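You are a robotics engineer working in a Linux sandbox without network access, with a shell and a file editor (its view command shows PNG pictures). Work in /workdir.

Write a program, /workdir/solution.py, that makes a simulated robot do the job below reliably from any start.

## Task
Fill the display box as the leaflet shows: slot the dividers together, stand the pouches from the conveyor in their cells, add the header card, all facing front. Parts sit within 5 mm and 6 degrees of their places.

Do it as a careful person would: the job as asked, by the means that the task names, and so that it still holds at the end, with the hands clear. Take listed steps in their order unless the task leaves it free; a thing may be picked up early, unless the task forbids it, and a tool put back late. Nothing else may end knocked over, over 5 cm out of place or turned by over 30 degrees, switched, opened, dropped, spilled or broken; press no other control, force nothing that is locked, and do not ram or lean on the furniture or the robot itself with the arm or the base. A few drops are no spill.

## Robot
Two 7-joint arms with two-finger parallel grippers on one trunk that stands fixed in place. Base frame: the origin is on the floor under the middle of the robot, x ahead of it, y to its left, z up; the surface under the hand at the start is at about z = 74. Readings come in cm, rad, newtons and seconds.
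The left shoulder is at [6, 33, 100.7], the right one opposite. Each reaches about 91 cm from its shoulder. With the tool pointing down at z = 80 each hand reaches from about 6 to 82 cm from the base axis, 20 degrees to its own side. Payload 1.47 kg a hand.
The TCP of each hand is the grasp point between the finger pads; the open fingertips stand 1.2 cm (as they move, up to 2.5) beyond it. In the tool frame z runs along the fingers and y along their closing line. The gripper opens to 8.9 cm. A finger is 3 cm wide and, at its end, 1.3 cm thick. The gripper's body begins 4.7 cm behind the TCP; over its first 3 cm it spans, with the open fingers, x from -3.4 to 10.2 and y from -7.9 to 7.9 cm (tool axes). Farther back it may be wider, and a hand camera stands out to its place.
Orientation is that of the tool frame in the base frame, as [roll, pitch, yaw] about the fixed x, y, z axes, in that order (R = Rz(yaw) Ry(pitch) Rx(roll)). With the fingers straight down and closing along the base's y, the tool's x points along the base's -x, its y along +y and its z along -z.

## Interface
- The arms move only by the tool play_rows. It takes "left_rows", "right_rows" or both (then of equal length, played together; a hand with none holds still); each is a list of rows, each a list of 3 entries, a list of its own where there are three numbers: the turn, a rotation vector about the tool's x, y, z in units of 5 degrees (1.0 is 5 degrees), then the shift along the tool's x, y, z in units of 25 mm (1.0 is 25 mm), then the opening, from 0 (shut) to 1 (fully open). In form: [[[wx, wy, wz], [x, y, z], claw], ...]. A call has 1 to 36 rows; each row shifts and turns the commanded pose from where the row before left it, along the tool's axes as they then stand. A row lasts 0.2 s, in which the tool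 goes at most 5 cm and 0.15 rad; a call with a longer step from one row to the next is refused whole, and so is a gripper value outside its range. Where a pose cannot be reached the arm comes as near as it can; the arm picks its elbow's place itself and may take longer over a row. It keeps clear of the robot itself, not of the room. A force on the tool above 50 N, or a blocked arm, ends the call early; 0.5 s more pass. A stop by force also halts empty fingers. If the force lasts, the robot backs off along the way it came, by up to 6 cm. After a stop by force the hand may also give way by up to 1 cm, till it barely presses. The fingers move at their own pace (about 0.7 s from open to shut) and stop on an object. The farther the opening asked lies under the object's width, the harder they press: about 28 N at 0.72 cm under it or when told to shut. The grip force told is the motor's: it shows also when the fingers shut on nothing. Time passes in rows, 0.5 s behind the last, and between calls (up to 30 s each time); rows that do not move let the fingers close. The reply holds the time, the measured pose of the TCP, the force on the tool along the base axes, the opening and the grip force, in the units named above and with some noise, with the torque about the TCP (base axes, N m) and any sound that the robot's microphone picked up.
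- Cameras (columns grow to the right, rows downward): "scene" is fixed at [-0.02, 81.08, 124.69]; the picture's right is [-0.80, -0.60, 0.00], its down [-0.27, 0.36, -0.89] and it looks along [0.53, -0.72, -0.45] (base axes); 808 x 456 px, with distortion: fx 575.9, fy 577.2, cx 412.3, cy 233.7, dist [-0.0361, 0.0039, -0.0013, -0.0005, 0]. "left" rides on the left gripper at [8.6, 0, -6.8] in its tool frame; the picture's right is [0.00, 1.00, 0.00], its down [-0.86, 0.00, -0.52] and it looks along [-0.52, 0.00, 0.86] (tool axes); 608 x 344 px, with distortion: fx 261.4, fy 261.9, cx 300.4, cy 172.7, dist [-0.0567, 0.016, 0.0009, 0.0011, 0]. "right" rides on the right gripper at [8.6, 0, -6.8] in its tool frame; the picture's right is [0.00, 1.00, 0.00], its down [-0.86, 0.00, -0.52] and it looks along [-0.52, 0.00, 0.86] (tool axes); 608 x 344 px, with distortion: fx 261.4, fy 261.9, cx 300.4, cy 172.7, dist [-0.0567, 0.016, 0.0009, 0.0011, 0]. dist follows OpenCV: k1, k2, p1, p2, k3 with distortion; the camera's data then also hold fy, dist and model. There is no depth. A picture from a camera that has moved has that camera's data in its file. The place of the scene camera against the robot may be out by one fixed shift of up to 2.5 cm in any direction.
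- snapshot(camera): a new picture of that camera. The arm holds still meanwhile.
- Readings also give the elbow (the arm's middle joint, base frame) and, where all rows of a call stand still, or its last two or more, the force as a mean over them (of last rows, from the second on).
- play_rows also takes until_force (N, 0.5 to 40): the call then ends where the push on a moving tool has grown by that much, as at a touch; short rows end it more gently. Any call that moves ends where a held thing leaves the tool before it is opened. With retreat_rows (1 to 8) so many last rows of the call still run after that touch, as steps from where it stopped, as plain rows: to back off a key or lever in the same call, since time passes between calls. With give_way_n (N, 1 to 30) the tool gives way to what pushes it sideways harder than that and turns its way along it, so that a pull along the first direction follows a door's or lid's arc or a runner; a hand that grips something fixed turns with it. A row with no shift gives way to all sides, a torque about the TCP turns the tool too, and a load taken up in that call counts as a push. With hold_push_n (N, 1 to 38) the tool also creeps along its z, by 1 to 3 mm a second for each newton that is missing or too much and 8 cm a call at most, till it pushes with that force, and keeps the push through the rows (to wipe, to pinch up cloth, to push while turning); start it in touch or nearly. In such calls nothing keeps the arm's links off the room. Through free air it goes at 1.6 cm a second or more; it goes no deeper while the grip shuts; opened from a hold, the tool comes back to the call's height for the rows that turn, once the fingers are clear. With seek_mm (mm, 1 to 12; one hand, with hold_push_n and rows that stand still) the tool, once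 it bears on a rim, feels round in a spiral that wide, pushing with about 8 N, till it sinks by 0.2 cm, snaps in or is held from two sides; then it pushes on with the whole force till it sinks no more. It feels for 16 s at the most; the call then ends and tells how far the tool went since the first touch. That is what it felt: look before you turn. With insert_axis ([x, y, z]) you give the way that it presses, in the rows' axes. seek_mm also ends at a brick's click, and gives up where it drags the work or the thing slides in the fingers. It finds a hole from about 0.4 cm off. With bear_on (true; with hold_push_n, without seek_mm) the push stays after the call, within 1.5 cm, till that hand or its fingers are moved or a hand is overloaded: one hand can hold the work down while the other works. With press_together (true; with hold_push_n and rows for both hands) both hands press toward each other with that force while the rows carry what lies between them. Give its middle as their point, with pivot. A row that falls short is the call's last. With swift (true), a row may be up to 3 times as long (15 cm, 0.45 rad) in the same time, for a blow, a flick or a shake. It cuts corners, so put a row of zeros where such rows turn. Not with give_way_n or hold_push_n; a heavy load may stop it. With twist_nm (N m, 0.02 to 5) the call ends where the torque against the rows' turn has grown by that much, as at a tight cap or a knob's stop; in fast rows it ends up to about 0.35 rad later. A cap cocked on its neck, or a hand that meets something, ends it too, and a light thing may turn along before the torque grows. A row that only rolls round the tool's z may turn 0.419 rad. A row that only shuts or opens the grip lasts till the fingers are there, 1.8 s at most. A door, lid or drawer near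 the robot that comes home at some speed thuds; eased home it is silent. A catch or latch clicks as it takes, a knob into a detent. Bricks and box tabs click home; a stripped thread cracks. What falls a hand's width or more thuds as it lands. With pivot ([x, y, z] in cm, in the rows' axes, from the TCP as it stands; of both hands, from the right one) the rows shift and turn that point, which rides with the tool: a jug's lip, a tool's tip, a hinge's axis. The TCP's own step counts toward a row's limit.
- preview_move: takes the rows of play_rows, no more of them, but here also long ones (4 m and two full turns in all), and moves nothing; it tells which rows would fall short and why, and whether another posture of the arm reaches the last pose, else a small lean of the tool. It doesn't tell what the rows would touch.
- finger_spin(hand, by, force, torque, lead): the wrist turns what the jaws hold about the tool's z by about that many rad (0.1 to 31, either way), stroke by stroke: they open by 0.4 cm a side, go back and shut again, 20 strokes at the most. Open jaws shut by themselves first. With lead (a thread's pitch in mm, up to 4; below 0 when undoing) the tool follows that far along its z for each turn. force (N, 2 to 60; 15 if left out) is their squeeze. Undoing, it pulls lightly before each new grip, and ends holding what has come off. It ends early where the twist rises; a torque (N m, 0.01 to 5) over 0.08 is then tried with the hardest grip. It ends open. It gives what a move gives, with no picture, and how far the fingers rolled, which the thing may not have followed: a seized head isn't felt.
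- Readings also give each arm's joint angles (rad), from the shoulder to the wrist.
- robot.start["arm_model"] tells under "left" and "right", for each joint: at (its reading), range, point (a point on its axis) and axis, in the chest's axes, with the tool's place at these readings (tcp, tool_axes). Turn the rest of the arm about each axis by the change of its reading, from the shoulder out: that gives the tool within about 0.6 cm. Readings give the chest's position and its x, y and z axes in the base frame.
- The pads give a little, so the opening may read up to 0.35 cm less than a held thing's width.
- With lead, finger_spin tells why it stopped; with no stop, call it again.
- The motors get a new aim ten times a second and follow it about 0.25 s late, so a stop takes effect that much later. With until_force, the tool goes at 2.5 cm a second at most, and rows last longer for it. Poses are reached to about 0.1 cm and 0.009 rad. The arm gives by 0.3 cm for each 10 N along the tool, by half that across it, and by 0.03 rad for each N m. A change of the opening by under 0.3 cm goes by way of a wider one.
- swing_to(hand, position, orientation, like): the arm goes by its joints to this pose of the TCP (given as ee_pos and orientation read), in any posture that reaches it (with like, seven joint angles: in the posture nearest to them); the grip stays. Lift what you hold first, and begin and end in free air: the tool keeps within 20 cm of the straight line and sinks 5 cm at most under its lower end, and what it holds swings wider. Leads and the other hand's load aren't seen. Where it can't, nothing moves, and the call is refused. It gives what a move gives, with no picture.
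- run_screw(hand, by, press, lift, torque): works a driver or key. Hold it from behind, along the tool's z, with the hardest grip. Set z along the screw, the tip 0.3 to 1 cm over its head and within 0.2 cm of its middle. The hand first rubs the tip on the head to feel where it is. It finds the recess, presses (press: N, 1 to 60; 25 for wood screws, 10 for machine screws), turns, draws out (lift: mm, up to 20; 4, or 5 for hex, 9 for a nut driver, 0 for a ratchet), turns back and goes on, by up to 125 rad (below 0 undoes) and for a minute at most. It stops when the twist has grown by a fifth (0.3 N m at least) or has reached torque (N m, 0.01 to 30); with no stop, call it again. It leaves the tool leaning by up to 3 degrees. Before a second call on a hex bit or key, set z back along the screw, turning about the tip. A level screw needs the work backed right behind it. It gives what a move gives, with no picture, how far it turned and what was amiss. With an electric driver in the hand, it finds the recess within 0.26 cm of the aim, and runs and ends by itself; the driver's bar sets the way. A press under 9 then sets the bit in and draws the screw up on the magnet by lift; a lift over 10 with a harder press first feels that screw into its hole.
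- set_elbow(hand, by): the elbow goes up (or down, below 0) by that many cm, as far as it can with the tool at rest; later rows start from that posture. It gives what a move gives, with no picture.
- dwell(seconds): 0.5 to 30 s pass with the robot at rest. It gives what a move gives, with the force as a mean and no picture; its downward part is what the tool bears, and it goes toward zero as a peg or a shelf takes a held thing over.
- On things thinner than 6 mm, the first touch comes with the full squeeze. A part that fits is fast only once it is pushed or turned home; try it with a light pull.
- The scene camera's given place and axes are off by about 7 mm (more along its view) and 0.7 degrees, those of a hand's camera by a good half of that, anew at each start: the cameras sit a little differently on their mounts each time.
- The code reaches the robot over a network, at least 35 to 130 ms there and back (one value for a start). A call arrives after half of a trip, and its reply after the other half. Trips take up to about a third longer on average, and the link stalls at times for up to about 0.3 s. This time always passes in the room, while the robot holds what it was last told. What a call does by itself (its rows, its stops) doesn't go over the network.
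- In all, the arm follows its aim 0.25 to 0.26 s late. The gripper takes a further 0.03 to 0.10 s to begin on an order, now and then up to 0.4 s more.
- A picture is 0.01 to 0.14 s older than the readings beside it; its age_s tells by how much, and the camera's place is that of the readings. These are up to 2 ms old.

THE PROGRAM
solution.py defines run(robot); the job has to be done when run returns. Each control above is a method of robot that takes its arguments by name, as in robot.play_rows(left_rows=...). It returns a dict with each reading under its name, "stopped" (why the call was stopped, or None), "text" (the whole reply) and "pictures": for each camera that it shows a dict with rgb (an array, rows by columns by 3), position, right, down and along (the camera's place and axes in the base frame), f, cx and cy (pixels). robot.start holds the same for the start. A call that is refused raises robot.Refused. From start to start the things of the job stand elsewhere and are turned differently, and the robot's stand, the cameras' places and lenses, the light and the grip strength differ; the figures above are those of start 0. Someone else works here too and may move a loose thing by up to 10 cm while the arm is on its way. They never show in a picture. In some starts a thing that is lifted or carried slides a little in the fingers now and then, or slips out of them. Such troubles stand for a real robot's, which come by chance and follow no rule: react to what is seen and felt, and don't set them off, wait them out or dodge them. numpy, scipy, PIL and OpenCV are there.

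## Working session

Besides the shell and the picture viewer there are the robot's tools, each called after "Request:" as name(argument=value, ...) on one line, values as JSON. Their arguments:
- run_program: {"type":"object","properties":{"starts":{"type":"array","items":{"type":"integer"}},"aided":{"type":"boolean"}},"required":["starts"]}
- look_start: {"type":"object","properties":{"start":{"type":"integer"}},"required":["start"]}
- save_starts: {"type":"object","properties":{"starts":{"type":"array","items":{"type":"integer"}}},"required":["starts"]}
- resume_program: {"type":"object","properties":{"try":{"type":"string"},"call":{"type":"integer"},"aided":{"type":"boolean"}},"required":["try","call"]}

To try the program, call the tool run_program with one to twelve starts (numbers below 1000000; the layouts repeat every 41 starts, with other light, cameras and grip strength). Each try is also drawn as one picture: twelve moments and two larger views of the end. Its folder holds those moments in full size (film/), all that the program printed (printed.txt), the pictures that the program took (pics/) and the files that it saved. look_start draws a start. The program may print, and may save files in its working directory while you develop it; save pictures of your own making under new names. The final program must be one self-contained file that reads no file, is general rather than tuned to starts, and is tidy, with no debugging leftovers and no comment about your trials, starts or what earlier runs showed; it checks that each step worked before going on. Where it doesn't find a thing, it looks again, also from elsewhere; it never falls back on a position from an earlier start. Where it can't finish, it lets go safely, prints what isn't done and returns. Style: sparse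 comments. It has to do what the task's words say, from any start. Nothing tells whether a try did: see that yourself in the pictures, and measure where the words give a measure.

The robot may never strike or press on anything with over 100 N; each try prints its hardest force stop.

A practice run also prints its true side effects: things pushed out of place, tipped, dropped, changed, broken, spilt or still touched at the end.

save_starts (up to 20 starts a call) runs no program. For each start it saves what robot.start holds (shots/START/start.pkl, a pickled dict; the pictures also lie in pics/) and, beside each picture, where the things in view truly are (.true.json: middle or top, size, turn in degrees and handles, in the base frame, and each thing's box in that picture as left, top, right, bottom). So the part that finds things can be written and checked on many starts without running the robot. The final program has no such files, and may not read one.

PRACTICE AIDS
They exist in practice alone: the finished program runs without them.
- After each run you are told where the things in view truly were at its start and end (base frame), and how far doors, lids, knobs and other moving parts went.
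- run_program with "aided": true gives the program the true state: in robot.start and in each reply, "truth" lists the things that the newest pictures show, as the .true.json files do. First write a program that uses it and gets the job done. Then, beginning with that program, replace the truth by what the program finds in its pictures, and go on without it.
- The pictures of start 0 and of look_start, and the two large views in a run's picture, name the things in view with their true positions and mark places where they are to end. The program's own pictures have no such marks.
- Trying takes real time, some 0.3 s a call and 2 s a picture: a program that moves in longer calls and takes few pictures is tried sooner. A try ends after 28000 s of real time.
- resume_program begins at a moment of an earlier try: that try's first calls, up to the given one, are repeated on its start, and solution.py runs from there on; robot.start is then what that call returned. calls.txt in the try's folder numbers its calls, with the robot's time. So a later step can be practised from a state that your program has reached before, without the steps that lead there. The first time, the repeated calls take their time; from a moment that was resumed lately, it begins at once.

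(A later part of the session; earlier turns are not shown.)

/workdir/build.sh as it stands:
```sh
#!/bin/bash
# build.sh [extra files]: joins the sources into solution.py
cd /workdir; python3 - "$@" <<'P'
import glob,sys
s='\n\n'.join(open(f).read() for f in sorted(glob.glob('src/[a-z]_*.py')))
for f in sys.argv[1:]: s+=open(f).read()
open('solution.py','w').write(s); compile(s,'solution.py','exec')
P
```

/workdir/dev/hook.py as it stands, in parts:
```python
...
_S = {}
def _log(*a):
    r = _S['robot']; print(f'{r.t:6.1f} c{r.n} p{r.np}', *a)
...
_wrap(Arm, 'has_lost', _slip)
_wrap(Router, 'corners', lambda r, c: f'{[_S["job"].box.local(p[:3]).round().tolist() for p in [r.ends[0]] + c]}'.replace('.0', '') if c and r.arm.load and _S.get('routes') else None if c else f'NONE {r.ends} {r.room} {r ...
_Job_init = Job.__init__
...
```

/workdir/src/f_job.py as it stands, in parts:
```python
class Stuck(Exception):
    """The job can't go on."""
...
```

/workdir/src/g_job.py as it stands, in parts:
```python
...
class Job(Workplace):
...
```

View /tmp/m.png

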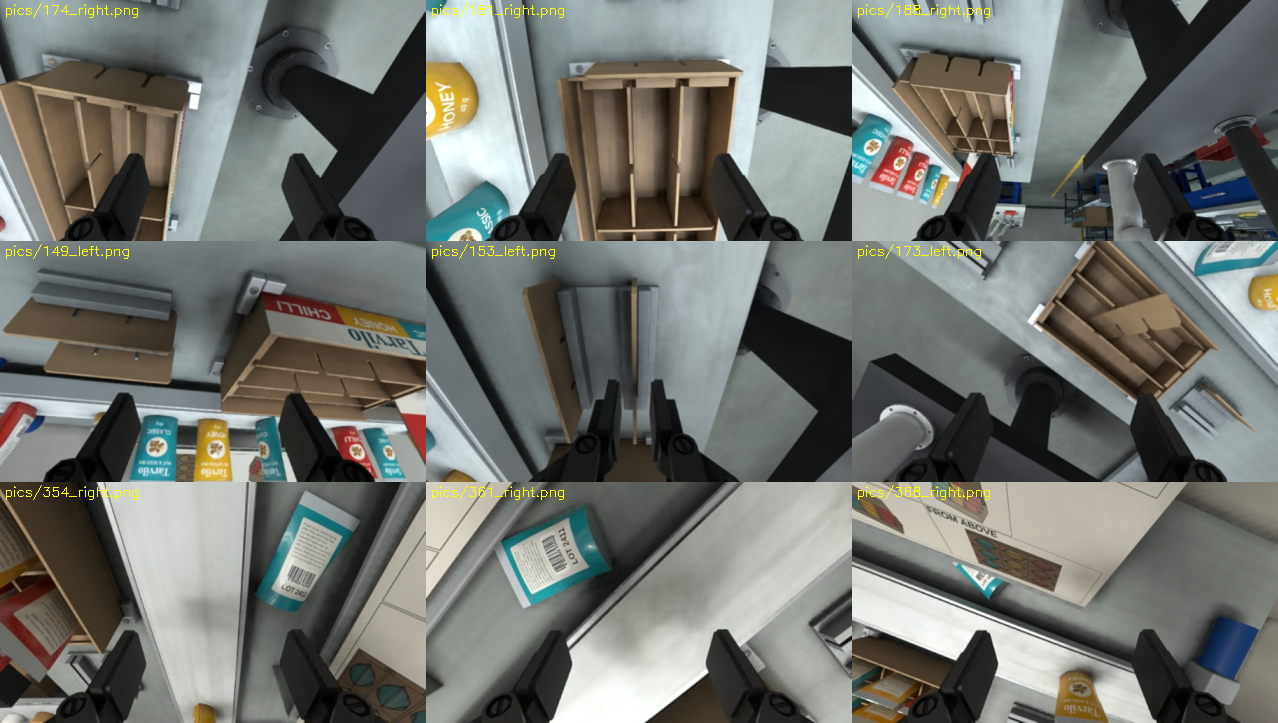

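```bash
cd /workdir && cat > dev/cfg0.py <<'E'
_S['limit'] = 900; _S['shoves'] = 1
import resource
_survey = Job.survey
def _survey2(j):
    _survey(j); _log('peak MB', resource.getrusage(resource.RUSAGE_SELF).ru_maxrss // 1024, 'pid', __import__('os').getpid(), __import__('os').uname().nodename)
Job.survey = _survey2
_work = Job.work
_fit0 = Job.fit
def _fit1(j, t):
    _fit0(j, t)
    if _S.get('upto') is not None and sum(u.done for u in j.cards + j.pouches) >= _S['upto']: raise Stuck('enough')
Job.fit = _fit1
E
./build.sh dev/hook.py dev/cfg0.py; uname -n; cat src/d_arm.py
```

```text
vm
# A pose is [x, y, z, yaw, tilt, lean]: fingers down, turned by yaw, tilted about the closing line, leant across it.
def attitude(poses):
    poses = np.asarray(poses, float)
    angles = np.stack([poses[..., -3], -poses[..., -1], 180 + poses[..., -2]], -1)
    return Rot.from_euler("ZXY", angles.reshape(-1, 3), degrees=True).as_matrix().reshape(angles.shape + (3,))


def raised(pose, height):
    return pose + [0, 0, height, 0, 0, 0]


def backed(pose, distance):
    return np.concatenate([pose[..., :3] - attitude(pose)[..., 2] * distance, pose[..., 3:]], -1)


def between(a, b, step, spin):
    """Poses from a, not included, to b."""
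    n = int(max(1, np.ceil(np.linalg.norm(b[:3] - a[:3]) / step), np.ceil(np.abs(b[3:] - a[3:]).sum() / spin)))
    return a + (b - a) * np.arange(1, n + 1)[:, None] / n


class Arm:
    def __init__(self, robot, name):
        self.robot, self.name, self.last = robot, name, robot.start
        self.side = 1 if name == "left" else -1
        self.opening, self.mount = FULL_OPEN, np.zeros(6)
        self.load, self.hold, self.held_width, self.release = None, None, 0, FULL_OPEN
        model = robot.start["arm_model"][name]
        shoulder, elbow, wrist = (np.array(model["point"][k]) for k in (0, 3, 5))
        hand, along = model["tcp"] - wrist, unit(np.array(model["tool_axes"][2]))
        self.shoulder = shoulder + robot.start["chest position"]
        self.upper, self.fore = np.linalg.norm(elbow - shoulder), np.linalg.norm(wrist - elbow)
        self.crank = np.arccos(abs(unit(wrist - elbow) @ model["axis"][4]))
        self.hand_length, self.hand_offset = hand @ along, np.linalg.norm(np.cross(hand, along))
        p, R = self.frame()
        self.camera = (robot.start["pictures"][name]["position"] - p) @ R
        self.rest = np.array([36, self.side * 56, 110, 180 + self.side * 30, 0, 0], float)
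        self.aim_here()

    def read(self, key):
        return np.array(self.last[f"{self.name}_{key}"], float)

    def roll(self):
        return self.side * np.degrees(self.read("joint angles")[6])

    def frame(self):
        return self.read("ee_pos"), Rot.from_euler("xyz", self.read("orientation")).as_matrix()

    def bearing(self, p):
        return np.degrees(np.arctan2(p[..., 1] - self.shoulder[1], p[..., 0] - self.shoulder[0]))

    def poses(self, p, R, near=None):
        """As poses, with the yaw that the wrist's range allows, or the one nearest to near."""
        yaw, tilt, lean = np.degrees([np.arctan2(-R[..., 0, 1], R[..., 1, 1]), np.arctan2(R[..., 2, 0], -R[..., 2, 2]),
                                      -np.arcsin(np.clip(R[..., 2, 1], -1, 1))])
        near = self.bearing(p) + 180 if near is None else near
        return np.concatenate([p, np.stack([near + wrap(yaw - near), tilt, lean], -1)], -1)

    def measured(self):
        return self.poses(*self.frame(), self.aim[3])

    def aim_here(self):
        self.aim = self.poses(*self.frame())
        self.aim[3] += 360 * np.round((self.roll() - self.posture(self.aim)[1]) / 360)

    def posture(self, poses):
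        """With the elbow up: the reach left over, the wrist's roll and its bend."""
        def dot(a, b):
            return (a * b).sum(-1, keepdims=True)

        R = attitude(poses)
        x, z = R[..., 0], R[..., 2]
        forearm = base = poses[..., :3] - self.hand_length * z - self.shoulder
        for _ in range(3):
            out = unit(forearm - z * dot(forearm, z))
            line = base - self.hand_offset * out
            span, line = np.sqrt(dot(line, line)), unit(line)
            cosine = (span ** 2 + self.fore ** 2 - self.upper ** 2) / (2 * span * self.fore)
            dip = np.arccos(np.clip(cosine, -1, 1)) + self.crank
            forearm = np.cos(dip) * line - np.sin(dip) * unit(UP - line * line[..., 2:])
        roll = np.degrees(np.arctan2(dot(np.cross(x, out), z), dot(x, out)))[..., 0]
        level = poses[..., 3] - 180 - self.bearing(poses)
        bend = np.degrees(np.arccos(np.clip(dot(forearm, z), -1, 1)))[..., 0]
        return self.upper + self.fore - span[..., 0], level + wrap(roll - level), bend

    def strain(self, poses):
        """Below 0 where the arm can take the pose; below -3 where it does so with ease."""
        spare, roll, bend = self.posture(poses)
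        ahead = np.minimum(poses[..., 0], backed(poses, self.hand_length)[..., 0] + 6)
        return np.max([1.5 - spare, spare - 47.5, 22.5 - ahead, (np.abs(roll) - 160) / 6, (15 - bend) / 4, (bend - 150) / 6], axis=0)

    def effort(self, poses, rise=3):
        """How hard the arm finds it to work at these poses and to draw back or up from them; inf where it can't."""
        strain = self.strain(np.array([poses, backed(poses, 4), raised(poses, rise)]))
        down = -attitude(poses)[..., 2, 2]
        return np.where((strain.max(0) < 0) & (down > 0.25), 0.5 * np.maximum(strain + 3, 0).sum(0) + 2 * (1 - down), np.inf)

    def play(self, poses, **options):
        """One call. Steers by what was measured; false if it was stopped or fell short."""
        rows = []
        for a, b in zip([self.aim, *poses], poses):
            R = attitude(a)
            rows.append([(Rot.from_matrix(R.T @ attitude(b)).as_rotvec(degrees=True) / 5).tolist(),
                         ((b - a)[:3] @ R / 2.5).tolist(), self.opening / FULL_OPEN])
        self.last = self.robot.play_rows(**{f"{self.name}_rows": rows}, **options)
        off = self.measured() - poses[-1]
        off[3] = wrap(off[3])
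        arrived = not self.last["stopped"] and np.abs(off[:3]).max() < 0.9 and np.abs(off[3:]).max() < 2.5
        if arrived:
            self.aim = poses[-1] + 0.6 * off
        else:
            self.aim_here()
        return arrived

    def move(self, *goals, step=4.0, spin=8.0, **options):
        """Along straight legs, with still rows at each corner."""
        poses = [pose for a, b in zip([self.aim, *goals], goals) for pose in (*between(a, b, step, spin), b, b)][:-2]
        return all(self.play(poses[i:i + 36], **options) and not self.has_lost() for i in range(0, len(poses), 36))

    def settle(self, goal, within=0.08):
        for _ in range(3):
            off = np.abs(self.measured() - goal)
            if off[:3].max() < within and off[3:].max() < within * 4:
                break
            self.move(goal)

    def is_wound(self):
        """Whether the shoulder has drifted into a twisted posture that cramps the arm."""
        return abs(self.read("joint angles")[2]) > 1.2

    def unwind(self):
        like = np.radians([-self.side * self.bearing(self.aim), -17, 0, 115, 0, 86, self.side * self.posture(self.aim)[1]])
        with contextlib.suppress(self.robot.Refused):
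            self.last = self.robot.swing_to(hand=self.name, position=self.read("ee_pos").tolist(),
                                            orientation=self.read("orientation").tolist(), like=like.tolist())
        self.aim_here()

    def grip(self, opening):
        self.opening = opening
        self.play([self.aim])
        return float(self.read("width"))

    def is_pinching(self):
        return self.held_width < 0.8

    def has_lost(self):
        return self.load is not None and (self.read("width") < max(0.1, self.held_width - 1.5)
                                          or "left the tool" in str(self.last["stopped"]))

    def solid(self):
        p, R = self.frame()
        wrist, elbow = p - self.hand_length * R[:, 2], self.read("elbow")
        axes = np.linalg.svd([elbow - wrist])[2].T
        forearm = Blocks.spanning((-self.fore / 2 - 6, self.fore / 2 + 6, -7, 7, -7, 7)).placed((wrist + elbow) / 2, axes)
        return Blocks.joined([hand_blocks(float(self.read("width"))).placed(p, R), forearm])
```

Request:
run_program(starts=[3002,3003,3007,3008,3010], aided=true)

```text
start 3002: the program ran to its end; ended at 101 s after 45 calls; force stops 0; side effects: long strip is still touched; picture: runs/043_start3002/film.png
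truly, at the start (base frame, cm): long divider strip middle [36.5, 30.5, 77.5], turned -90.0 degrees; short divider strip middle [39.0, -27.0, 77.6], turned -90.0 degrees; long divider strip middle [42.0, 30.5, 77.5], turned -90.0 degrees; short divider strip middle [45.0, -27.0, 77.6], turned -90.0 degrees; header card middle [47.9, 30.5, 83.8], turned -90.0 degrees; mini pouch middle [60.6, 41.8, 85.5], turned -97.0 degrees; mini pouch middle [60.5, 30.5, 85.5], turned -96.0 degrees; mini pouch middle [59.3, 20.7, 85.5], turned -165.0 degrees; mini pouch middle [60.1, 9.3, 85.5], turned -105.0 degrees; mini pouch middle [60.1, -2.4, 85.5], turned -84.0 degrees; mini pouch middle [58.5, -13.0, 85.5], turned 161.0 degrees; mini pouch middle [60.0, -21.5, 85.5], turned -90.0 degrees; mini pouch middle [58.8, -30.1, 85.5], turned 6.0 degrees; mini pouch middle [60.7, -47.9, 85.5], turned -179.0 degrees; display box middle [42.4, 0.0, 77.7], turned -90.0 degrees; display leaflet middle [82.6, -5.8, 96.3], turned -92.0 degrees
truly, at the end (base frame, cm): long divider strip middle [36.5, 30.5, 77.6], turned -90.0 degrees; short divider strip middle [39.0, -27.0, 77.6], turned -90.0 degrees; long divider strip middle [42.0, 30.5, 77.5], turned -90.0 degrees; short divider strip middle [45.0, -27.0, 77.6], turned -90.0 degrees; header card middle [47.9, 30.5, 83.8], turned -90.0 degrees; mini pouch middle [60.6, 41.8, 85.5], turned -97.0 degrees; mini pouch middle [60.5, 30.5, 85.5], turned -96.0 degrees; mini pouch middle [59.3, 20.7, 85.5], turned -165.0 degrees; mini pouch middle [60.1, 9.3, 85.5], turned -105.0 degrees; mini pouch middle [60.1, -2.4, 85.5], turned -84.0 degrees; mini pouch middle [58.5, -13.0, 85.5], turned 161.0 degrees; mini pouch middle [60.0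, -21.5, 85.5], turned -90.0 degrees; mini pouch middle [58.8, -30.1, 85.5], turned 6.0 degrees; mini pouch middle [60.7, -47.9, 85.5], turned -179.0 degrees; display box middle [42.4, 0.0, 77.7], turned -90.0 degrees

start 3003: the program ran to its end; ended at 103 s after 41 calls; force stops 0; side effects: long strip is still touched; picture: runs/043_start3003/film.png
truly, at the start (base frame, cm): long divider strip middle [46.5, 25.5, 77.5], turned -90.0 degrees; short divider strip middle [49.0, -32.0, 77.6], turned -90.0 degrees; long divider strip middle [52.0, 25.5, 77.5], turned -90.0 degrees; short divider strip middle [55.0, -32.0, 77.6], turned -90.0 degrees; header card middle [57.9, 25.5, 83.8], turned -90.0 degrees; mini pouch middle [71.6, 31.7, 85.5], turned -3.0 degrees; mini pouch middle [69.7, 23.1, 85.5], turned -97.0 degrees; mini pouch middle [70.0, 13.5, 85.5], turned -84.0 degrees; mini pouch middle [70.1, 4.3, 85.5], turned -91.0 degrees; mini pouch middle [70.1, -5.9, 85.5], turned -83.0 degrees; mini pouch middle [70.3, -16.0, 85.5], turned -99.0 degrees; mini pouch middle [71.3, -26.3, 85.5], turned 83.0 degrees; mini pouch middle [69.6, -41.6, 85.5], turned -85.0 degrees; mini pouch middle [70.9, -52.8, 85.5], turned -73.0 degrees; display box middle [52.4, -5.0, 77.7], turned -90.0 degrees
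truly, at the end (base frame, cm): long divider strip middle [46.5, 25.5, 77.6], turned -90.0 degrees; short divider strip middle [49.0, -32.0, 77.6], turned -90.0 degrees; long divider strip middle [52.0, 25.5, 77.5], turned -90.0 degrees; short divider strip middle [55.0, -32.0, 77.6], turned -90.0 degrees; header card middle [57.9, 25.5, 83.8], turned -90.0 degrees; mini pouch middle [71.6, 31.7, 85.5], turned -3.0 degrees; mini pouch middle [69.7, 23.1, 85.5], turned -97.0 degrees; mini pouch middle [70.0, 13.5, 85.5], turned -84.0 degrees; mini pouch middle [70.1, 4.3, 85.5], turned -91.0 degrees; mini pouch middle [70.1, -5.9, 85.5], turned -83.0 degrees; mini pouch middle [70.3, -16.0, 85.5], turned -99.0 degrees; mini pouch middle [71.3, -26.3, 85.5], turned 83.0 degrees; mini pouch middle [69.6, -41.6, 85.5], turned -85.0 degrees; mini pouch middle [70.9, -52.8, 85.5], turned -73.0 degrees; display box middle [52.4, -5.0, 77.7], turned -90.0 degrees

start 3007: the program ran to its end; ended at 106 s after 43 calls; force stops 0; side effects: long strip is still touched; picture: runs/043_start3007/film.png
truly, at the start (base frame, cm): long divider strip middle [46.5, 35.5, 77.5], turned -90.0 degrees; short divider strip middle [49.0, -22.0, 77.6], turned -90.0 degrees; long divider strip middle [52.0, 35.5, 77.5], turned -90.0 degrees; short divider strip middle [55.0, -22.0, 77.6], turned -90.0 degrees; header card middle [57.9, 35.5, 83.8], turned -90.0 degrees; mini pouch middle [70.7, 43.8, 85.5], turned -99.0 degrees; mini pouch middle [69.7, 33.0, 85.5], turned -96.0 degrees; mini pouch middle [69.6, 23.1, 85.5], turned -87.0 degrees; mini pouch middle [69.8, 14.1, 85.5], turned -87.0 degrees; mini pouch middle [69.9, 5.3, 85.5], turned -90.0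 degrees; mini pouch middle [70.1, -6.5, 85.5], turned -105.0 degrees; mini pouch middle [70.0, -16.5, 85.5], turned -90.0 degrees; mini pouch middle [71.1, -25.7, 85.5], turned 110.0 degrees; mini pouch middle [69.4, -40.6, 85.5], turned -90.0 degrees; display box middle [52.4, 5.0, 77.7], turned -90.0 degrees
truly, at the end (base frame, cm): long divider strip middle [46.6, 35.5, 77.6], turned -90.0 degrees; short divider strip middle [49.0, -22.0, 77.6], turned -90.0 degrees; long divider strip middle [52.0, 35.5, 77.5], turned -90.0 degrees; short divider strip middle [55.0, -22.0, 77.6], turned -90.0 degrees; header card middle [57.9, 35.5, 83.8], turned -90.0 degrees; mini pouch middle [70.7, 43.8, 85.5], turned -99.0 degrees; mini pouch middle [69.7, 33.0, 85.5], turned -96.0 degrees; mini pouch middle [69.6, 23.1, 85.5], turned -87.0 degrees; mini pouch middle [69.8, 14.1, 85.5], turned -87.0 degrees; mini pouch middle [70.1, -6.5, 85.5], turned -105.0 degrees; mini pouch middle [70.0, -16.5, 85.5], turned -90.0 degrees; mini pouch middle [71.1, -25.7, 85.5], turned 110.0 degrees; mini pouch middle [69.4, -40.6, 85.5], turned -90.0 degrees; display box middle [52.4, 5.0, 77.7], turned -90.0 degrees

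start 3008: the program ran to its end; ended at 148 s after 59 calls; force stops 0; side effects: long strip is still touched; picture: runs/043_start3008/film.png
truly, at the start (base frame, cm): long divider strip middle [46.5, 40.5, 77.5], turned -90.0 degrees; short divider strip middle [49.0, -17.0, 77.6], turned -90.0 degrees; long divider strip middle [52.0, 40.5, 77.5], turned -90.0 degrees; short divider strip middle [55.0, -17.0, 77.6], turned -90.0 degrees; header card middle [57.9, 40.5, 83.8], turned -90.0 degrees; mini pouch middle [69.9, 50.6, 85.5], turned -93.0 degrees; mini pouch middle [70.5, 37.5, 85.5], turned -96.0 degrees; mini pouch middle [70.0, 28.5, 85.5], turned -84.0 degrees; mini pouch middle [70.2, 17.5, 85.5], turned -90.0 degrees; mini pouch middle [68.2, 8.3, 85.5], turned -4.0 degrees; mini pouch middle [70.0, -1.7, 85.5], turned -100.0 degrees; mini pouch middle [70.0, -11.5, 85.5], turned -90.0 degrees; mini pouch middle [70.8, -20.8, 85.5], turned 123.0 degrees; mini pouch middle [69.9, -34.2, 85.5], turned -19.0 degrees; display box middle [52.4, 10.0, 77.7], turned -90.0 degrees
truly, at the end (base frame, cm): long divider strip middle [46.5, 40.5, 77.6], turned -90.0 degrees; short divider strip middle [49.0, -17.0, 77.6], turned -90.0 degrees; long divider strip middle [52.0, 40.5, 77.5], turned -90.0 degrees; short divider strip middle [55.0, -17.0, 77.6], turned -90.0 degrees; header card middle [57.9, 40.5, 83.8], turned -90.0 degrees; mini pouch middle [69.9, 50.6, 85.5], turned -93.0 degrees; mini pouch middle [70.5, 37.5, 85.5], turned -96.0 degrees; mini pouch middle [70.0, 28.5, 85.5], turned -84.0 degrees; mini pouch middle [70.2, 17.5, 85.5], turned -90.0 degrees; mini pouch middle [68.2, 8.3, 85.5], turned -4.0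 degrees; mini pouch middle [70.0, -1.7, 85.5], turned -100.0 degrees; mini pouch middle [70.0, -11.5, 85.5], turned -90.0 degrees; display box middle [52.4, 10.0, 77.7], turned -90.0 degrees; nut pouch middle [28.8, -92.5, 92.8], turned -87.0 degrees

start 3010: the program ran to its end; ended at 117 s after 44 calls; force stops 0; side effects: long strip is still touched; picture: runs/043_start3010/film.png
truly, at the start (base frame, cm): long divider strip middle [41.5, 25.5, 77.5], turned -90.0 degrees; short divider strip middle [44.0, -32.0, 77.6], turned -90.0 degrees; long divider strip middle [47.0, 25.5, 77.5], turned -90.0 degrees; short divider strip middle [50.0, -32.0, 77.6], turned -90.0 degrees; header card middle [52.9, 25.5, 83.8], turned -90.0 degrees; mini pouch middle [65.0, 36.3, 85.5], turned 99.0 degrees; mini pouch middle [64.3, 25.5, 85.5], turned -94.0 degrees; mini pouch middle [66.6, 13.4, 85.5], turned 179.0 degrees; mini pouch middle [64.6, 4.7, 85.5], turned -95.0 degrees; mini pouch middle [65.0, -6.5, 85.5], turned -87.0 degrees; mini pouch middle [66.5, -15.3, 85.5], turned -64.0 degrees; mini pouch middle [65.8, -26.0, 85.5], turned -93.0 degrees; mini pouch middle [64.8, -35.1, 85.5], turned 102.0 degrees; mini pouch middle [66.0, -56.1, 85.5], turned 145.0 degrees; display box middle [47.4, -5.0, 77.7], turned -90.0 degrees
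truly, at the end (base frame, cm): long divider strip middle [41.6, 25.5, 77.6], turned -90.0 degrees; short divider strip middle [44.0, -32.0, 77.6], turned -90.0 degrees; long divider strip middle [47.0, 25.5, 77.5], turned -90.0 degrees; short divider strip middle [50.0, -32.0, 77.6], turned -90.0 degrees; header card middle [52.9, 25.5, 83.8], turned -90.0 degrees; mini pouch middle [65.0, 36.3, 85.5], turned 99.0 degrees; mini pouch middle [64.3, 25.5, 85.5], turned -94.0 degrees; mini pouch middle [66.6, 13.4, 85.5], turned 179.0 degrees; mini pouch middle [64.6, 4.7, 85.5], turned -95.0 degrees; mini pouch middle [65.0, -6.5, 85.5], turned -87.0 degrees; mini pouch middle [66.5, -15.3, 85.5], turned -64.0 degrees; mini pouch middle [65.8, -26.0, 85.5], turned -93.0 degrees; display box middle [47.4, -5.0, 77.7], turned -90.0 degrees
```

```bash
cd /workdir && grep -v '^ *$' runs/043_start3002/printed.txt | tail -22 | cut -c1-200; grep -h "peak" runs/043*/printed.txt
```

```text
    ~~~~~~~~^^^^^^^
  File "solution.py", line 2073, in _fit1
    _fit0(j, t)
    ~~~~~^^^^^^
  File "solution.py", line 1896, in fit
    elif not self.bring(thing, plan):
             ~~~~~~~~~~^^^^^^^^^^^^^
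  File "solution.py", line 1821, in bring
    arrived = plan.put(arm, plan.goal)
  File "solution.py", line 1758, in insert
    if not self.carry(arm, self.way_in(arm, *goal)[0]):
           ~~~~~~~~~~^^^^^^^^^^^^^^^^^^^^^^^^^^^^^^^^^
  File "solution.py", line 2002, in g
    t0 = _time.process_time(); r = f(self, *a, **k); s = after(self, r, *a, **k)
                                   ~^^^^^^^^^^^^^^^
  File "solution.py", line 1732, in carry
    corners = Router(arm, lifted, goal, Blocks.joined([hand_blocks(arm.held_width), load]), obstacles, toll).corners(pouch)
  File "solution.py", line 2002, in g
    t0 = _time.process_time(); r = f(self, *a, **k); s = after(self, r, *a, **k)
                                                         ~~~~~^^^^^^^^^^^^^^^^^^
TypeError: <lambda>() takes 2 positional arguments but 3 were given
 100.7 c45 p19 END cpu 96
  55.7 c36 p16 peak MB 384 pid 6910 vm
  52.4 c33 p16 peak MB 382 pid 6932 vm
  54.9 c35 p16 peak MB 382 pid 6927 vm
 121.3 c51 p22 peak MB 488 pid 6935 vm
  59.6 c34 p16 peak MB 383 pid 6946 vm
```

```bash
cd /workdir && sed -i "s/_wrap(Router, 'corners', lambda r, c: /_wrap(Router, 'corners', lambda r, c, *_: /" dev/hook.py && ./build.sh dev/hook.py dev/cfg0.py && free -m && cat src/c_see.py
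```

```text
               total        used        free      shared  buff/cache   available
Mem:            3987         386        3445          13         395        3600
Swap:              0           0           0
HUES = {"card": (18, 31.5, 0.2, 0.7), "yellow": (31.5, 62, 0.36, 1.0),
        "red": (-16, 11, 0.3, 1.0), "teal": (165, 203, 0.25, 1.0)}
OPPONENT = {"card": (1, 0, -1), "yellow": (0.5, 0.5, -1), "red": (1, -1, 0), "teal": (-1, 0.5, 0.5)}
SLANTS = 12


def mask_index(colour, cosine):
    return colour + len(COLOURS) * ((cosine < 0.42) & (colour > 0))


def white_balanced(rgb):
    image = rgb.astype(np.float32)
    pixels = image[::3, ::3].reshape(-1, 3)
    pixels = pixels[(pixels.min(1) > 40) & (pixels.max(1) < 245)]
    tints, cast = np.log(pixels[:, [0, 2]] / pixels[:, 1:2]), np.zeros(2)
    for radius in (0.3, 0.15, 0.08):
        grey = tints[np.linalg.norm(tints - cast, axis=1) < radius]
        if len(grey) > 200:
            cast = np.median(grey, axis=0)
    red, green, blue = cv2.split(image / np.exp([cast[0], 0, cast[1]]).astype(np.float32))
    glare = (rgb[..., 0] > 250) & (rgb[..., 2] < 245) & (blue > 0.75 * green)  # bright card's red is cut off
    return cv2.merge([np.where(glare, np.maximum(red, 2 * green - blue), red), green, blue])


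def sample(image, uv):
    flat = np.reshape(uv, (-1, 2)).astype(np.float32)
    grid = np.resize(flat, (len(flat) // 1000 + 1, 1000, 2))
    values = cv2.remap(image, grid, None, cv2.INTER_LINEAR, borderMode=cv2.BORDER_REPLICATE)
    return values.ravel()[:len(flat)].reshape(np.shape(uv)[:-1])


class Picture:
    """A hand camera's picture. mount is that camera's shared correction (shift, turn); hands are blocks in view."""

    def __init__(self, shot, mount, hands):
        u, _, vt = np.linalg.svd(np.array([shot["right"], shot["down"], shot["along"]]).T)
        self.given = np.array(shot["position"], float), u @ vt
        self.mount, self.hands = mount, hands
        self.focal = np.array([shot["f"], shot.get("fy", shot["f"])])
        self.centre = np.array([shot["cx"], shot["cy"]])
        self.dist = np.array(shot.get("dist", np.zeros(5)), float)
        image = white_balanced(shot["rgb"])
        self.size = np.array(image.shape[1::-1])
        hue, saturation, value = cv2.split(cv2.cvtColor(cv2.GaussianBlur(image, (0, 0), 0.7) / 255, cv2.COLOR_RGB2HSV))
        hue = (hue + 60) % 360 - 60
        hue[(np.abs(hue - 34) < 4) & (saturation < 0.5) & (value < 0.55)] = 30  # card in the shade
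        masks = [(hue > h0 - wider) & (hue <= h1 + wider) & (saturation > s0 * paler) & (saturation <= s1) & (value > 0.13)
                 for wider, paler in ((0, 1), (3, 0.45)) for h0, h1, s0, s1 in map(HUES.get, COLOURS)]
        # The second half of the masks is for faces seen so obliquely that their sheen pales them.
        self.mask = np.array([cv2.GaussianBlur(m.astype(np.float32), (0, 0), 0.8) for m in masks])
        self.image = image

    def frame(self):
        p, R = self.given
        return p + R @ self.mount[:3], R @ spun(self.mount[3:])

    def project(self, points):
        p, R = self.frame()
        q = (points - p) @ R
        z = np.maximum(q[..., 2], 0.5)
        x, y = q[..., 0] / z, q[..., 1] / z
        k1, k2, p1, p2, k3 = self.dist
        r = np.minimum(x * x + y * y, 2.5)
        g = 1 + r * (k1 + r * (k2 + r * k3))
        uv = np.stack([x * g + 2 * p1 * x * y + p2 * (r + 2 * x * x), y * g + p1 * (r + 2 * y * y) + 2 * p2 * x * y], -1)
        return uv * self.focal + self.centre

    def rays(self, uv):
        K = np.array([[self.focal[0], 0, self.centre[0]], [0, self.focal[1], self.centre[1]], [0, 0, 1]])
        flat = cv2.undistortPoints(np.reshape(uv, (-1, 1, 2)).astype(float), K, self.dist).reshape(-1, 2)
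        return unit(np.c_[flat, np.ones(len(flat))] @ self.frame()[1].T).reshape(np.shape(uv)[:-1] + (3,))

    def holds(self, uv, margin):
        u, v = uv[..., 0], uv[..., 1]
        return (u > margin) & (v > margin) & (u < self.size[0] - 1 - margin) & (v < self.size[1] - 1 - margin)

    def edge_offsets(self, colour, uv, normal, reach):
        """Along each outward normal, where the colour ends (px), and whether it clearly does."""
        s = np.arange(-reach - 3, reach + 3.01, 0.5)
        lines = uv[:, None] + s[:, None] * normal[:, None]
        side = normal[:, None, ::-1] * [1, -1]
        tint = self.image @ np.array(OPPONENT[colour], np.float32)
        tint = sum(sample(tint, lines + k * side) for k in (-1, 0, 1)) / 3
        mask = sample(self.mask[COLOURS.index(colour)], lines)
        fall = tint[:, 4:-8] - tint[:, 8:-4]
        bounded = (np.maximum(mask[:, 3:-9], mask[:, 1:-11]) > 0.5) & (mask[:, 12:] < 0.35)
        s = s[6:-6]
        k = np.argmax(fall * bounded * np.exp(-(s / reach) ** 2), 1)
        rows = np.arange(len(uv))
        found = bounded[rows, k] & (fall[rows, k] > 6)
        weight = np.maximum(fall - 0.6 * fall[rows, k][:, None], 0) * (np.abs(s - s[k][:, None]) <= 2) + 1e-9
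        return (weight * s).sum(1) / weight.sum(1), found


def outline(picture, points, spacing=4.0):
    """Points along the silhouette of a convex body, with their outward normals in the picture."""
    p, R = picture.frame()
    q = (points - p) @ R
    flat = q[:, :2] / np.maximum(q[:, 2:], 0.5) * picture.focal
    ring = cv2.convexHull(flat.astype(np.float32), returnPoints=False)[:, 0]
    a, b = ring, np.roll(ring, -1)
    ends = np.cumsum(np.linalg.norm(flat[b] - flat[a], axis=1))
    at = np.arange(spacing / 2, ends[-1], max(spacing, ends[-1] / 400))
    k = np.searchsorted(ends, at)
    share = 1 - (ends[k] - at) / np.diff(ends, prepend=0)[k]
    za, zb = np.maximum(q[a[k], 2], 0.5), np.maximum(q[b[k], 2], 0.5)
    share = share * za / (share * za + (1 - share) * zb)
    edge = points[b[k]] - points[a[k]]
    on = points[a[k]] + share[:, None] * edge
    along = unit(picture.project(on + 0.01 * edge) - picture.project(on) + 1e-12)
    return on, along[:, ::-1] * [1, -1]


def edge_matches(thing, picture, others, reach):
    """The thing's outline points that should show, each with the edge found near it: points, normals, pixels, found."""
    eye = picture.frame()[0]
    screens = Blocks.joined([picture.hands] + [t.solid() for t in others])
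    parts = [(np.zeros((0, 3)), np.zeros((0, 2)), np.zeros((0, 2)), np.zeros(0, bool))]
    for colour, points, facing in thing.patches:
        if facing is not None and unit(thing.local(eye)) @ facing < 0.08:
            continue
        on, normal = outline(picture, thing.world(points))
        uv = picture.project(on)
        keep = picture.holds(uv, 5)
        if not keep.any():
            continue
        on, normal, uv = on[keep], normal[keep], uv[keep]
        distance = np.linalg.norm(on - eye, axis=1)
        keep = (screens.hit(eye, picture.rays(np.array([uv - 2 * normal, uv + 2 * normal]))) > distance - 0.9).all(0)
        if thing.kind == "box":
            local = thing.local(on)
            keep &= ~((local[:, 0] < -7) & (local[:, 2] < RIM - 0.3))
            keep &= np.isinf(thing.solid().hit(eye, picture.rays(uv + 3 * normal), 0))
        offset, found = picture.edge_offsets(colour, uv, normal, reach)
        alike = Blocks.joined(t.solid() for t in others if any(patch[0] == colour for patch in t.patches))
        keep &= found | np.isinf(alike.hit(eye, picture.rays(uv + 3 * normal)))
        parts.append((thing.local(on)[keep], normal[keep], (uv + offset[:, None] * normal)[keep], found[keep]))
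    return [np.concatenate(column) for column in zip(*parts)]


def refine(thing, pictures, others, slack, mounts=(), reaches=(9, 5, 3, 2.5), pivot=None):
    """Fits the pose, and these camera mounts, to the edges in the pictures.

    slack: how far the pose may be off along and about the thing's own axes. Gives the share of edges that agree.
    """
    p0, R0 = thing.p.copy(), thing.R.copy()
    pivot = np.zeros(3) if pivot is None else pivot
    blur = 6 + 6 * len(mounts)
    sigma = np.concatenate([slack, *[[0.4, 0.4, 0.6, 0.5, 0.5, 0.5]] * len(mounts), [0.3] * len(pictures)])
    x = np.concatenate([np.zeros(6), *mounts, np.zeros(len(pictures))])
    for reach in reaches:
        matches = [edge_matches(thing, picture, others, reach) for picture in pictures]
        for _ in range(3):
            H, g, agree = np.diag(sigma ** -2.0), x / sigma ** 2, []
            for n, (picture, (local, normal, target, found)) in enumerate(zip(pictures, matches)):
                points = thing.world(local)
                uv = picture.project(points)
                slope = ((picture.project(points[:, None] + 0.01 * EYE3) - uv[:, None]) * normal[:, None]).sum(2) / 0.01
                J = np.zeros((len(uv), len(x)))
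                J[:, :3], J[:, blur + n] = slope @ R0, 1
                J[:, 3:6] = np.radians(np.cross(points - thing.world(pivot), slope) @ R0)
                eye, axes = picture.frame()
                for k, mount in enumerate(mounts):
                    if mount is picture.mount:
                        J[:, 6 + 6 * k:12 + 6 * k] = -np.c_[slope @ axes, np.radians(np.cross(points - eye, slope) @ axes)]
                miss = ((uv - target) * normal).sum(1) + x[blur + n]
                weight = found / (1 + (miss / (reach / 3.5)) ** 2) / (1 + found.sum() / 60)
                H, g = H + J.T @ (weight[:, None] * J), g + J.T @ (weight * miss)
                agree += list(found & (np.abs(miss) < 1.5))
            x = x - np.linalg.solve(H, g)
            thing.R = R0 @ spun(x[3:6])
            thing.p = p0 + R0 @ (x[:3] + pivot) - thing.R @ pivot
            for k, mount in enumerate(mounts):
                mount[:] = x[6 + 6 * k:12 + 6 * k]
    thing.doubt = np.sqrt(np.diag(np.linalg.inv(H))[:6])
    return np.sum(agree) / max(len(agree), 30)


def sightings(thing, pictures, others):
    """For each of the thing's marks, on how many pixels it should show and on how many its colour does."""
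    points, normals = thing.world(thing.point), thing.normal @ thing.R.T
    screens = Blocks.joined(t.solid() for t in others)
    due, coloured = np.zeros((2, len(points)))
    for picture in pictures:
        eye, uv = picture.frame()[0], picture.project(points)
        distance, rays = np.linalg.norm(points - eye, axis=1), unit(points - eye)
        shown = picture.holds(uv, 2) & (np.minimum(screens.hit(eye, rays), picture.hands.hit(eye, rays)) > distance - 0.6)
        cosine = -(rays * normals).sum(1)
        pixels = shown * (cosine > 0.12) * cosine * thing.area * picture.focal.prod() / distance ** 2
        u, v = np.clip(uv + 0.5, 0, picture.size - 1).astype(int).T
        due, coloured = due + pixels, coloured + pixels * picture.mask[mask_index(thing.colour, cosine), v, u]
    return due, coloured


def agreement(thing, pictures, others):
    """How many coloured pixels the thing should show at its pose, and the share of them that is there."""
    due, coloured = (pixels[thing.chance > 0.8].sum() for pixels in sightings(thing, pictures, others))
    return due, coloured / (due + 1e-9)


def likelihood(thing, pictures, others):
    """How well the thing's print matches the pictures."""
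    due, coloured = sightings(thing, pictures, others)
    return coloured @ np.log(thing.chance) + (due - coloured) @ np.log(1 - thing.chance)


def slots_shown(divider, pictures):
    """Above 0 as far as the slots show at the edge that should have them, below 0 as far as they show at the other."""
    pitch, side = (COLUMN_PITCH, 1) if divider.kind == "long divider" else (ROW_PITCH, -1)
    heights = side * np.array([-2.2, -1.6, -1.0, 1.0, 1.6, 2.2])
    spots = lattice([[0], [-pitch / 2, pitch / 2], heights])[0, :, :, None] + np.linspace(-0.9, 0.9, 13)[:, None] * EYE3[1]
    total = 0.0
    for picture in pictures:
        uv = picture.project(divider.world(spots))
        colours = np.log(10 + np.stack([sample(np.ascontiguousarray(plane), uv) for plane in cv2.split(picture.image)], -1))
        contrast = np.linalg.norm(colours[:, :, 3:-3, None] - colours[:, :, None, ::12], axis=-1).min(3).max(2)
        flanked = (sample(picture.mask[0], uv)[..., ::12].min(2) > 0.7) & picture.holds(uv, 2).all(2)
        total += (flanked * np.clip(contrast - 0.1, 0, 0.4)).sum(0) @ np.sign(side * heights)
    return total


def slant_bin(direction):
    return np.round(np.arctan2(direction[..., 1], direction[..., 0]) / np.pi * SLANTS).astype(int) % SLANTS


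def creases(picture, depth, region, others):
    """Where card lies before card, only shading parts them. For each slant and pixel, the weight of an edge there.

    Edges of the other things count for nothing. Also gives the pixels on fresh edges, and these edges' directions.
    """
    shade = cv2.GaussianBlur(np.log(picture.image.sum(2) + 30), (0, 0), 0.8)
    gx, gy = (cv2.Sobel(shade, -1, *order, scale=1 / 8) for order in ((1, 0), (0, 1)))
    soft = np.hypot(*(cv2.GaussianBlur(g, (0, 0), 2.2) for g in (gx, gy)))
    sharp = np.maximum(np.hypot(gx, gy) - soft - 0.002, 0)
    sharp, slant = sharp / (cv2.dilate(sharp, np.ones((5, 5))) + 0.008), np.arctan2(gx, -gy)
    a, b = Blocks.joined(t.solid() for t in others if "card" in t.colours).edges().transpose(1, 0, 2)
    points = a + np.linspace(0, 1, 200)[:, None, None] * (b - a)
    uv = picture.project(points)
    u, v = np.clip(uv + 0.5, 0, picture.size - 1).astype(int).transpose(2, 0, 1)
    farthest = cv2.dilate(depth.astype(np.float32), np.ones((3, 3)))[v // Evidence.STEP, u // Evidence.STEP]
    shown = picture.holds(uv, 0) & (np.linalg.norm(points - picture.frame()[0], axis=2) < farthest + 1)
    known = np.zeros((SLANTS,) + shade.shape, np.uint8)
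    for k in (-1, 0, 1):
        known[(slant_bin(np.gradient(uv, axis=0))[shown] + k) % SLANTS, v[shown], u[shown]] = 1
    weights = np.zeros(known.shape, np.float16)
    for k in range(SLANTS):
        edge = sharp * np.clip(1.4 - 3 * np.abs(np.sin(slant - k * np.pi / SLANTS)), 0, 1)
        edge = np.where(cv2.dilate(known[k], np.ones((5, 5))), np.minimum(edge, 0.25), edge)
        weights[k] = region * (2.2 * edge + 1.8 * cv2.GaussianBlur(cv2.dilate(edge, np.ones((3, 3))), (0, 0), 2.5) - 0.9)
    fresh = weights.max(0) > 1
    xx, xy = (cv2.GaussianBlur(g, (0, 0), 2)[fresh] for g in (gy * gy - gx * gx, -2 * gx * gy))
    angle = np.arctan2(xy, xx) / 2
    return weights, np.argwhere(fresh)[:, ::-1], np.c_[np.cos(angle), np.sin(angle)]


class Evidence:
    """Pictures with what is already accounted for in them, to weigh guesses at one thing's pose."""

    STEP, STRAY = 4, 0.06

    def __init__(self, thing, pictures, others, prior=None):
        self.thing, self.views, self.creased = thing, [], []
        self.prior = prior or (lambda p, R: 0)
        for picture in pictures:
            eye = picture.frame()[0]
            grid = np.mgrid[:picture.size[0]:self.STEP, :picture.size[1]:self.STEP].T + (self.STEP - 1) / 2
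            rays = picture.rays(grid)
            depth = picture.hands.hit(eye, rays)
            covered = np.zeros((len(COLOURS) + 1,) + depth.shape, bool)
            for other in others:
                near = rays @ unit(other.p - eye) > 1 - other.radius ** 2 / np.sum((other.p - eye) ** 2)
                near |= np.linalg.norm(other.p - eye) < other.radius
                begins = np.full(depth.shape, np.inf)
                begins[near] = other.solid().hit(eye, rays[near], 0.25)
                depth = np.minimum(depth, begins)
                covered[[COLOURS.index(c) for c in other.colours] + [-1] * (other.colours == ("card",))] |= np.isfinite(begins)
            covered = covered.repeat(self.STEP, 1).repeat(self.STEP, 2)[:, :picture.size[1], :picture.size[0]]
            self.views.append((picture, depth, picture.mask * np.tile(~covered[:-1], (2, 1, 1))))
            if thing.rim is not None and covered[-1].any():
                self.creased.append((picture, depth, *creases(picture, depth, covered[-1], others)))

    def glimpse(self, picture, depth, points):
        """For each point, the way to the camera, its pixel, and whether nothing hides it."""
        away = picture.frame()[0] - points
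        distance, uv = np.sqrt(np.einsum("ijk,ijk->ij", away, away)), picture.project(points)
        u, v = np.clip(uv + 0.5, 0, picture.size - 1).astype(int).transpose(2, 0, 1)
        return away / distance[..., None], u, v, picture.holds(uv, 1) & (distance < depth[v // self.STEP, u // self.STEP] + 0.9)

    def score(self, p, R):
        """How much better each guess explains the pictures than the thing's not being there."""
        t, total = self.thing, np.zeros(len(p))
        gain, loss = np.log(t.chance / self.STRAY), np.log((1 - t.chance) / (1 - self.STRAY))
        for k in np.array_split(np.arange(len(p)), len(p) // 200 + 1):
            total[k] = self.prior(p[k], R[k])
            points, normals = p[k, None] + t.point @ R[k].transpose(0, 2, 1), t.normal @ R[k].transpose(0, 2, 1)
            for picture, depth, fresh in self.views:
                away, u, v, shown = self.glimpse(picture, depth, points)
                cosine = np.maximum(np.einsum("ijk,ijk->ij", away, normals), 0)
                at = mask_index(t.colour, cosine), v, u
                total[k] += (shown * t.area * cosine * (fresh[at] * gain + (1 - picture.mask[at]) * loss)).sum(1)
            for picture, depth, weights, _, _ in self.creased:
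                points, along = p[k, None] + t.rim[:, :3] @ R[k].transpose(0, 2, 1), t.rim[:, 3:6] @ R[k].transpose(0, 2, 1)
                away, u, v, shown = self.glimpse(picture, depth, points)
                away = away @ R[k]
                facing = np.where(away[..., 0] * t.rim[:, 0] > 0, 1, np.clip((away * t.rim[:, 6:9]).sum(2), 0, 0.6))
                length = t.rim[:, 9] * np.sqrt(1.001 - (away * t.rim[:, 3:6]).sum(2) ** 2)
                slant = slant_bin(picture.project(points + 0.1 * along) - picture.project(points))
                total[k] += (shown * facing * length * weights[slant, v, u]).sum(1)
        return total

    def crease_guesses(self, rng, n=12000):
        """Poses that put one of the card's long edges on a fresh edge in a picture."""
        t, out = self.thing, []
        views = [view for view in self.creased if len(view[3]) > 40]
        for picture, _, _, pixels, directions in views:
            k = rng.integers(len(pixels), size=n // len(views))
            eye, ray, next_ray = picture.frame()[0], picture.rays(pixels[k]), picture.rays(pixels[k] + directions[k])
            height, rise, roll = np.where(rng.random((3, len(k))) < 0.45, [[RIM], [0], [0]], [
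                rng.uniform(0, RIM + 2 * t.half[2], len(k)), rng.laplace(0, 0.4, len(k)), rng.uniform(0, 90, len(k))])
            plane = unit(np.cross(ray, next_ray))
            along = unit(np.cross(plane, UP))
            along = unit(along + rise[:, None] * np.cross(plane, along))
            side = unit(np.cross(along, UP))
            R = np.stack([side, along, np.cross(side, along)], 2) @ turn("y", roll + 90 * rng.integers(4, size=len(k)))
            anchor = np.c_[0 * k, rng.uniform(-1, 1, len(k)), rng.choice([-1, 1], len(k))] * t.half
            p = eye + ray * ((TABLE + height - eye[2]) / np.minimum(ray[:, 2], -0.01))[:, None] - (R @ anchor[..., None])[..., 0]
            above = p[:, 2] + (R[:, 2] @ t.hull.T).min(1) > TABLE - 0.5
            out.append((p[above], R[above]))
        return out

    def colour_guesses(self, R, levels, rng):
        """For each attitude, a position that rests on its level and puts a mark on an unexplained pixel."""
        t, out = self.thing, []
        spots = [(view[0], c, np.argwhere(view[2][c] > 0.9)[:, ::-1]) for view in self.views for c in np.unique(t.colour)]
        spots = [s for s in spots if len(s[2]) > 20]
        for i, (picture, c, pixels) in enumerate(spots):
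            k = np.arange(i, len(R), len(spots))
            mark = t.point[rng.choice(np.flatnonzero((t.colour == c) & (t.chance > 0.3)), len(k))]
            arm = (R[k] @ mark[..., None])[..., 0]
            height = levels[k] - (R[k, 2] @ t.hull.T).min(1) + arm[:, 2]
            eye, rays = picture.frame()[0], picture.rays(pixels[rng.integers(len(pixels), size=len(k))])
            out.append((eye + rays * ((height - eye[2]) / np.minimum(rays[:, 2], -0.01))[:, None] - arm, R[k]))
        return out

    def climb(self, p, R, freedom, rng, rounds=14, tries=30):
        """Improves each guess by random steps that shrink. freedom scales the steps along and about the thing's axes."""
        rows, shape = np.arange(len(p)), (len(p), tries)
        for size in np.geomspace(1, 0.1, rounds):
            steps = rng.normal(size=(*shape, 6)) * freedom * size * rng.uniform(0.2, 1.4, (*shape, 1)) * (rng.random((*shape, 6)) < 0.5)
            steps[:, 0], pivots = 0, rng.integers(-1, 2, (*shape, 3, 1)) * self.thing.half[:, None]
            Rs = R[:, None] @ spun(steps[..., 3:].reshape(-1, 3)).reshape(*shape, 3, 3)
            ps = p[:, None] + (R[:, None] @ (steps[..., :3, None] + pivots) - Rs @ pivots)[..., 0]
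            scores = self.score(ps.reshape(-1, 3), Rs.reshape(-1, 3, 3)).reshape(shape)
            best = scores.argmax(1)
            p, R = ps[rows, best], Rs[rows, best]
        return p, R, scores[rows, best]

    def distinct(self, p, R, scores, count):
        """The best guesses that are unlike each other, best first."""
        scores, picks = scores.copy(), []
        while len(picks) < count and scores.max() > -np.inf:
            k = scores.argmax()
            picks.append(k)
            likeness = (R * R[k]).sum(1)
            likeness = np.abs(likeness) if "divider" in self.thing.kind else likeness
            scores[(np.linalg.norm(p - p[k], axis=1) < 2) & (likeness.sum(1) > 2.7)] = -np.inf
        return picks

    def search(self, guesses, within, freedom, rng, keep):
        """The best few poses as (score, p, R), best first. keep: how many guesses each stage improves."""
        p, R = map(np.concatenate, zip((np.zeros((0, 3)), np.zeros((0, 3, 3))), *guesses))
        inside = within(p)
        p, R = p[inside], R[inside]
        if not len(p):
            return []
        scores = self.score(p, R)
        for count in keep:
            picks = self.distinct(p, R, scores, count)
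            p, R, scores = self.climb(p[picks], R[picks], freedom, rng, tries=max(30, 120 // count))
            scores[~within(p)] = -1e9
        return [(scores[k], p[k], R[k]) for k in self.distinct(p, R, scores, len(p)) if scores[k] > -1e9]
```

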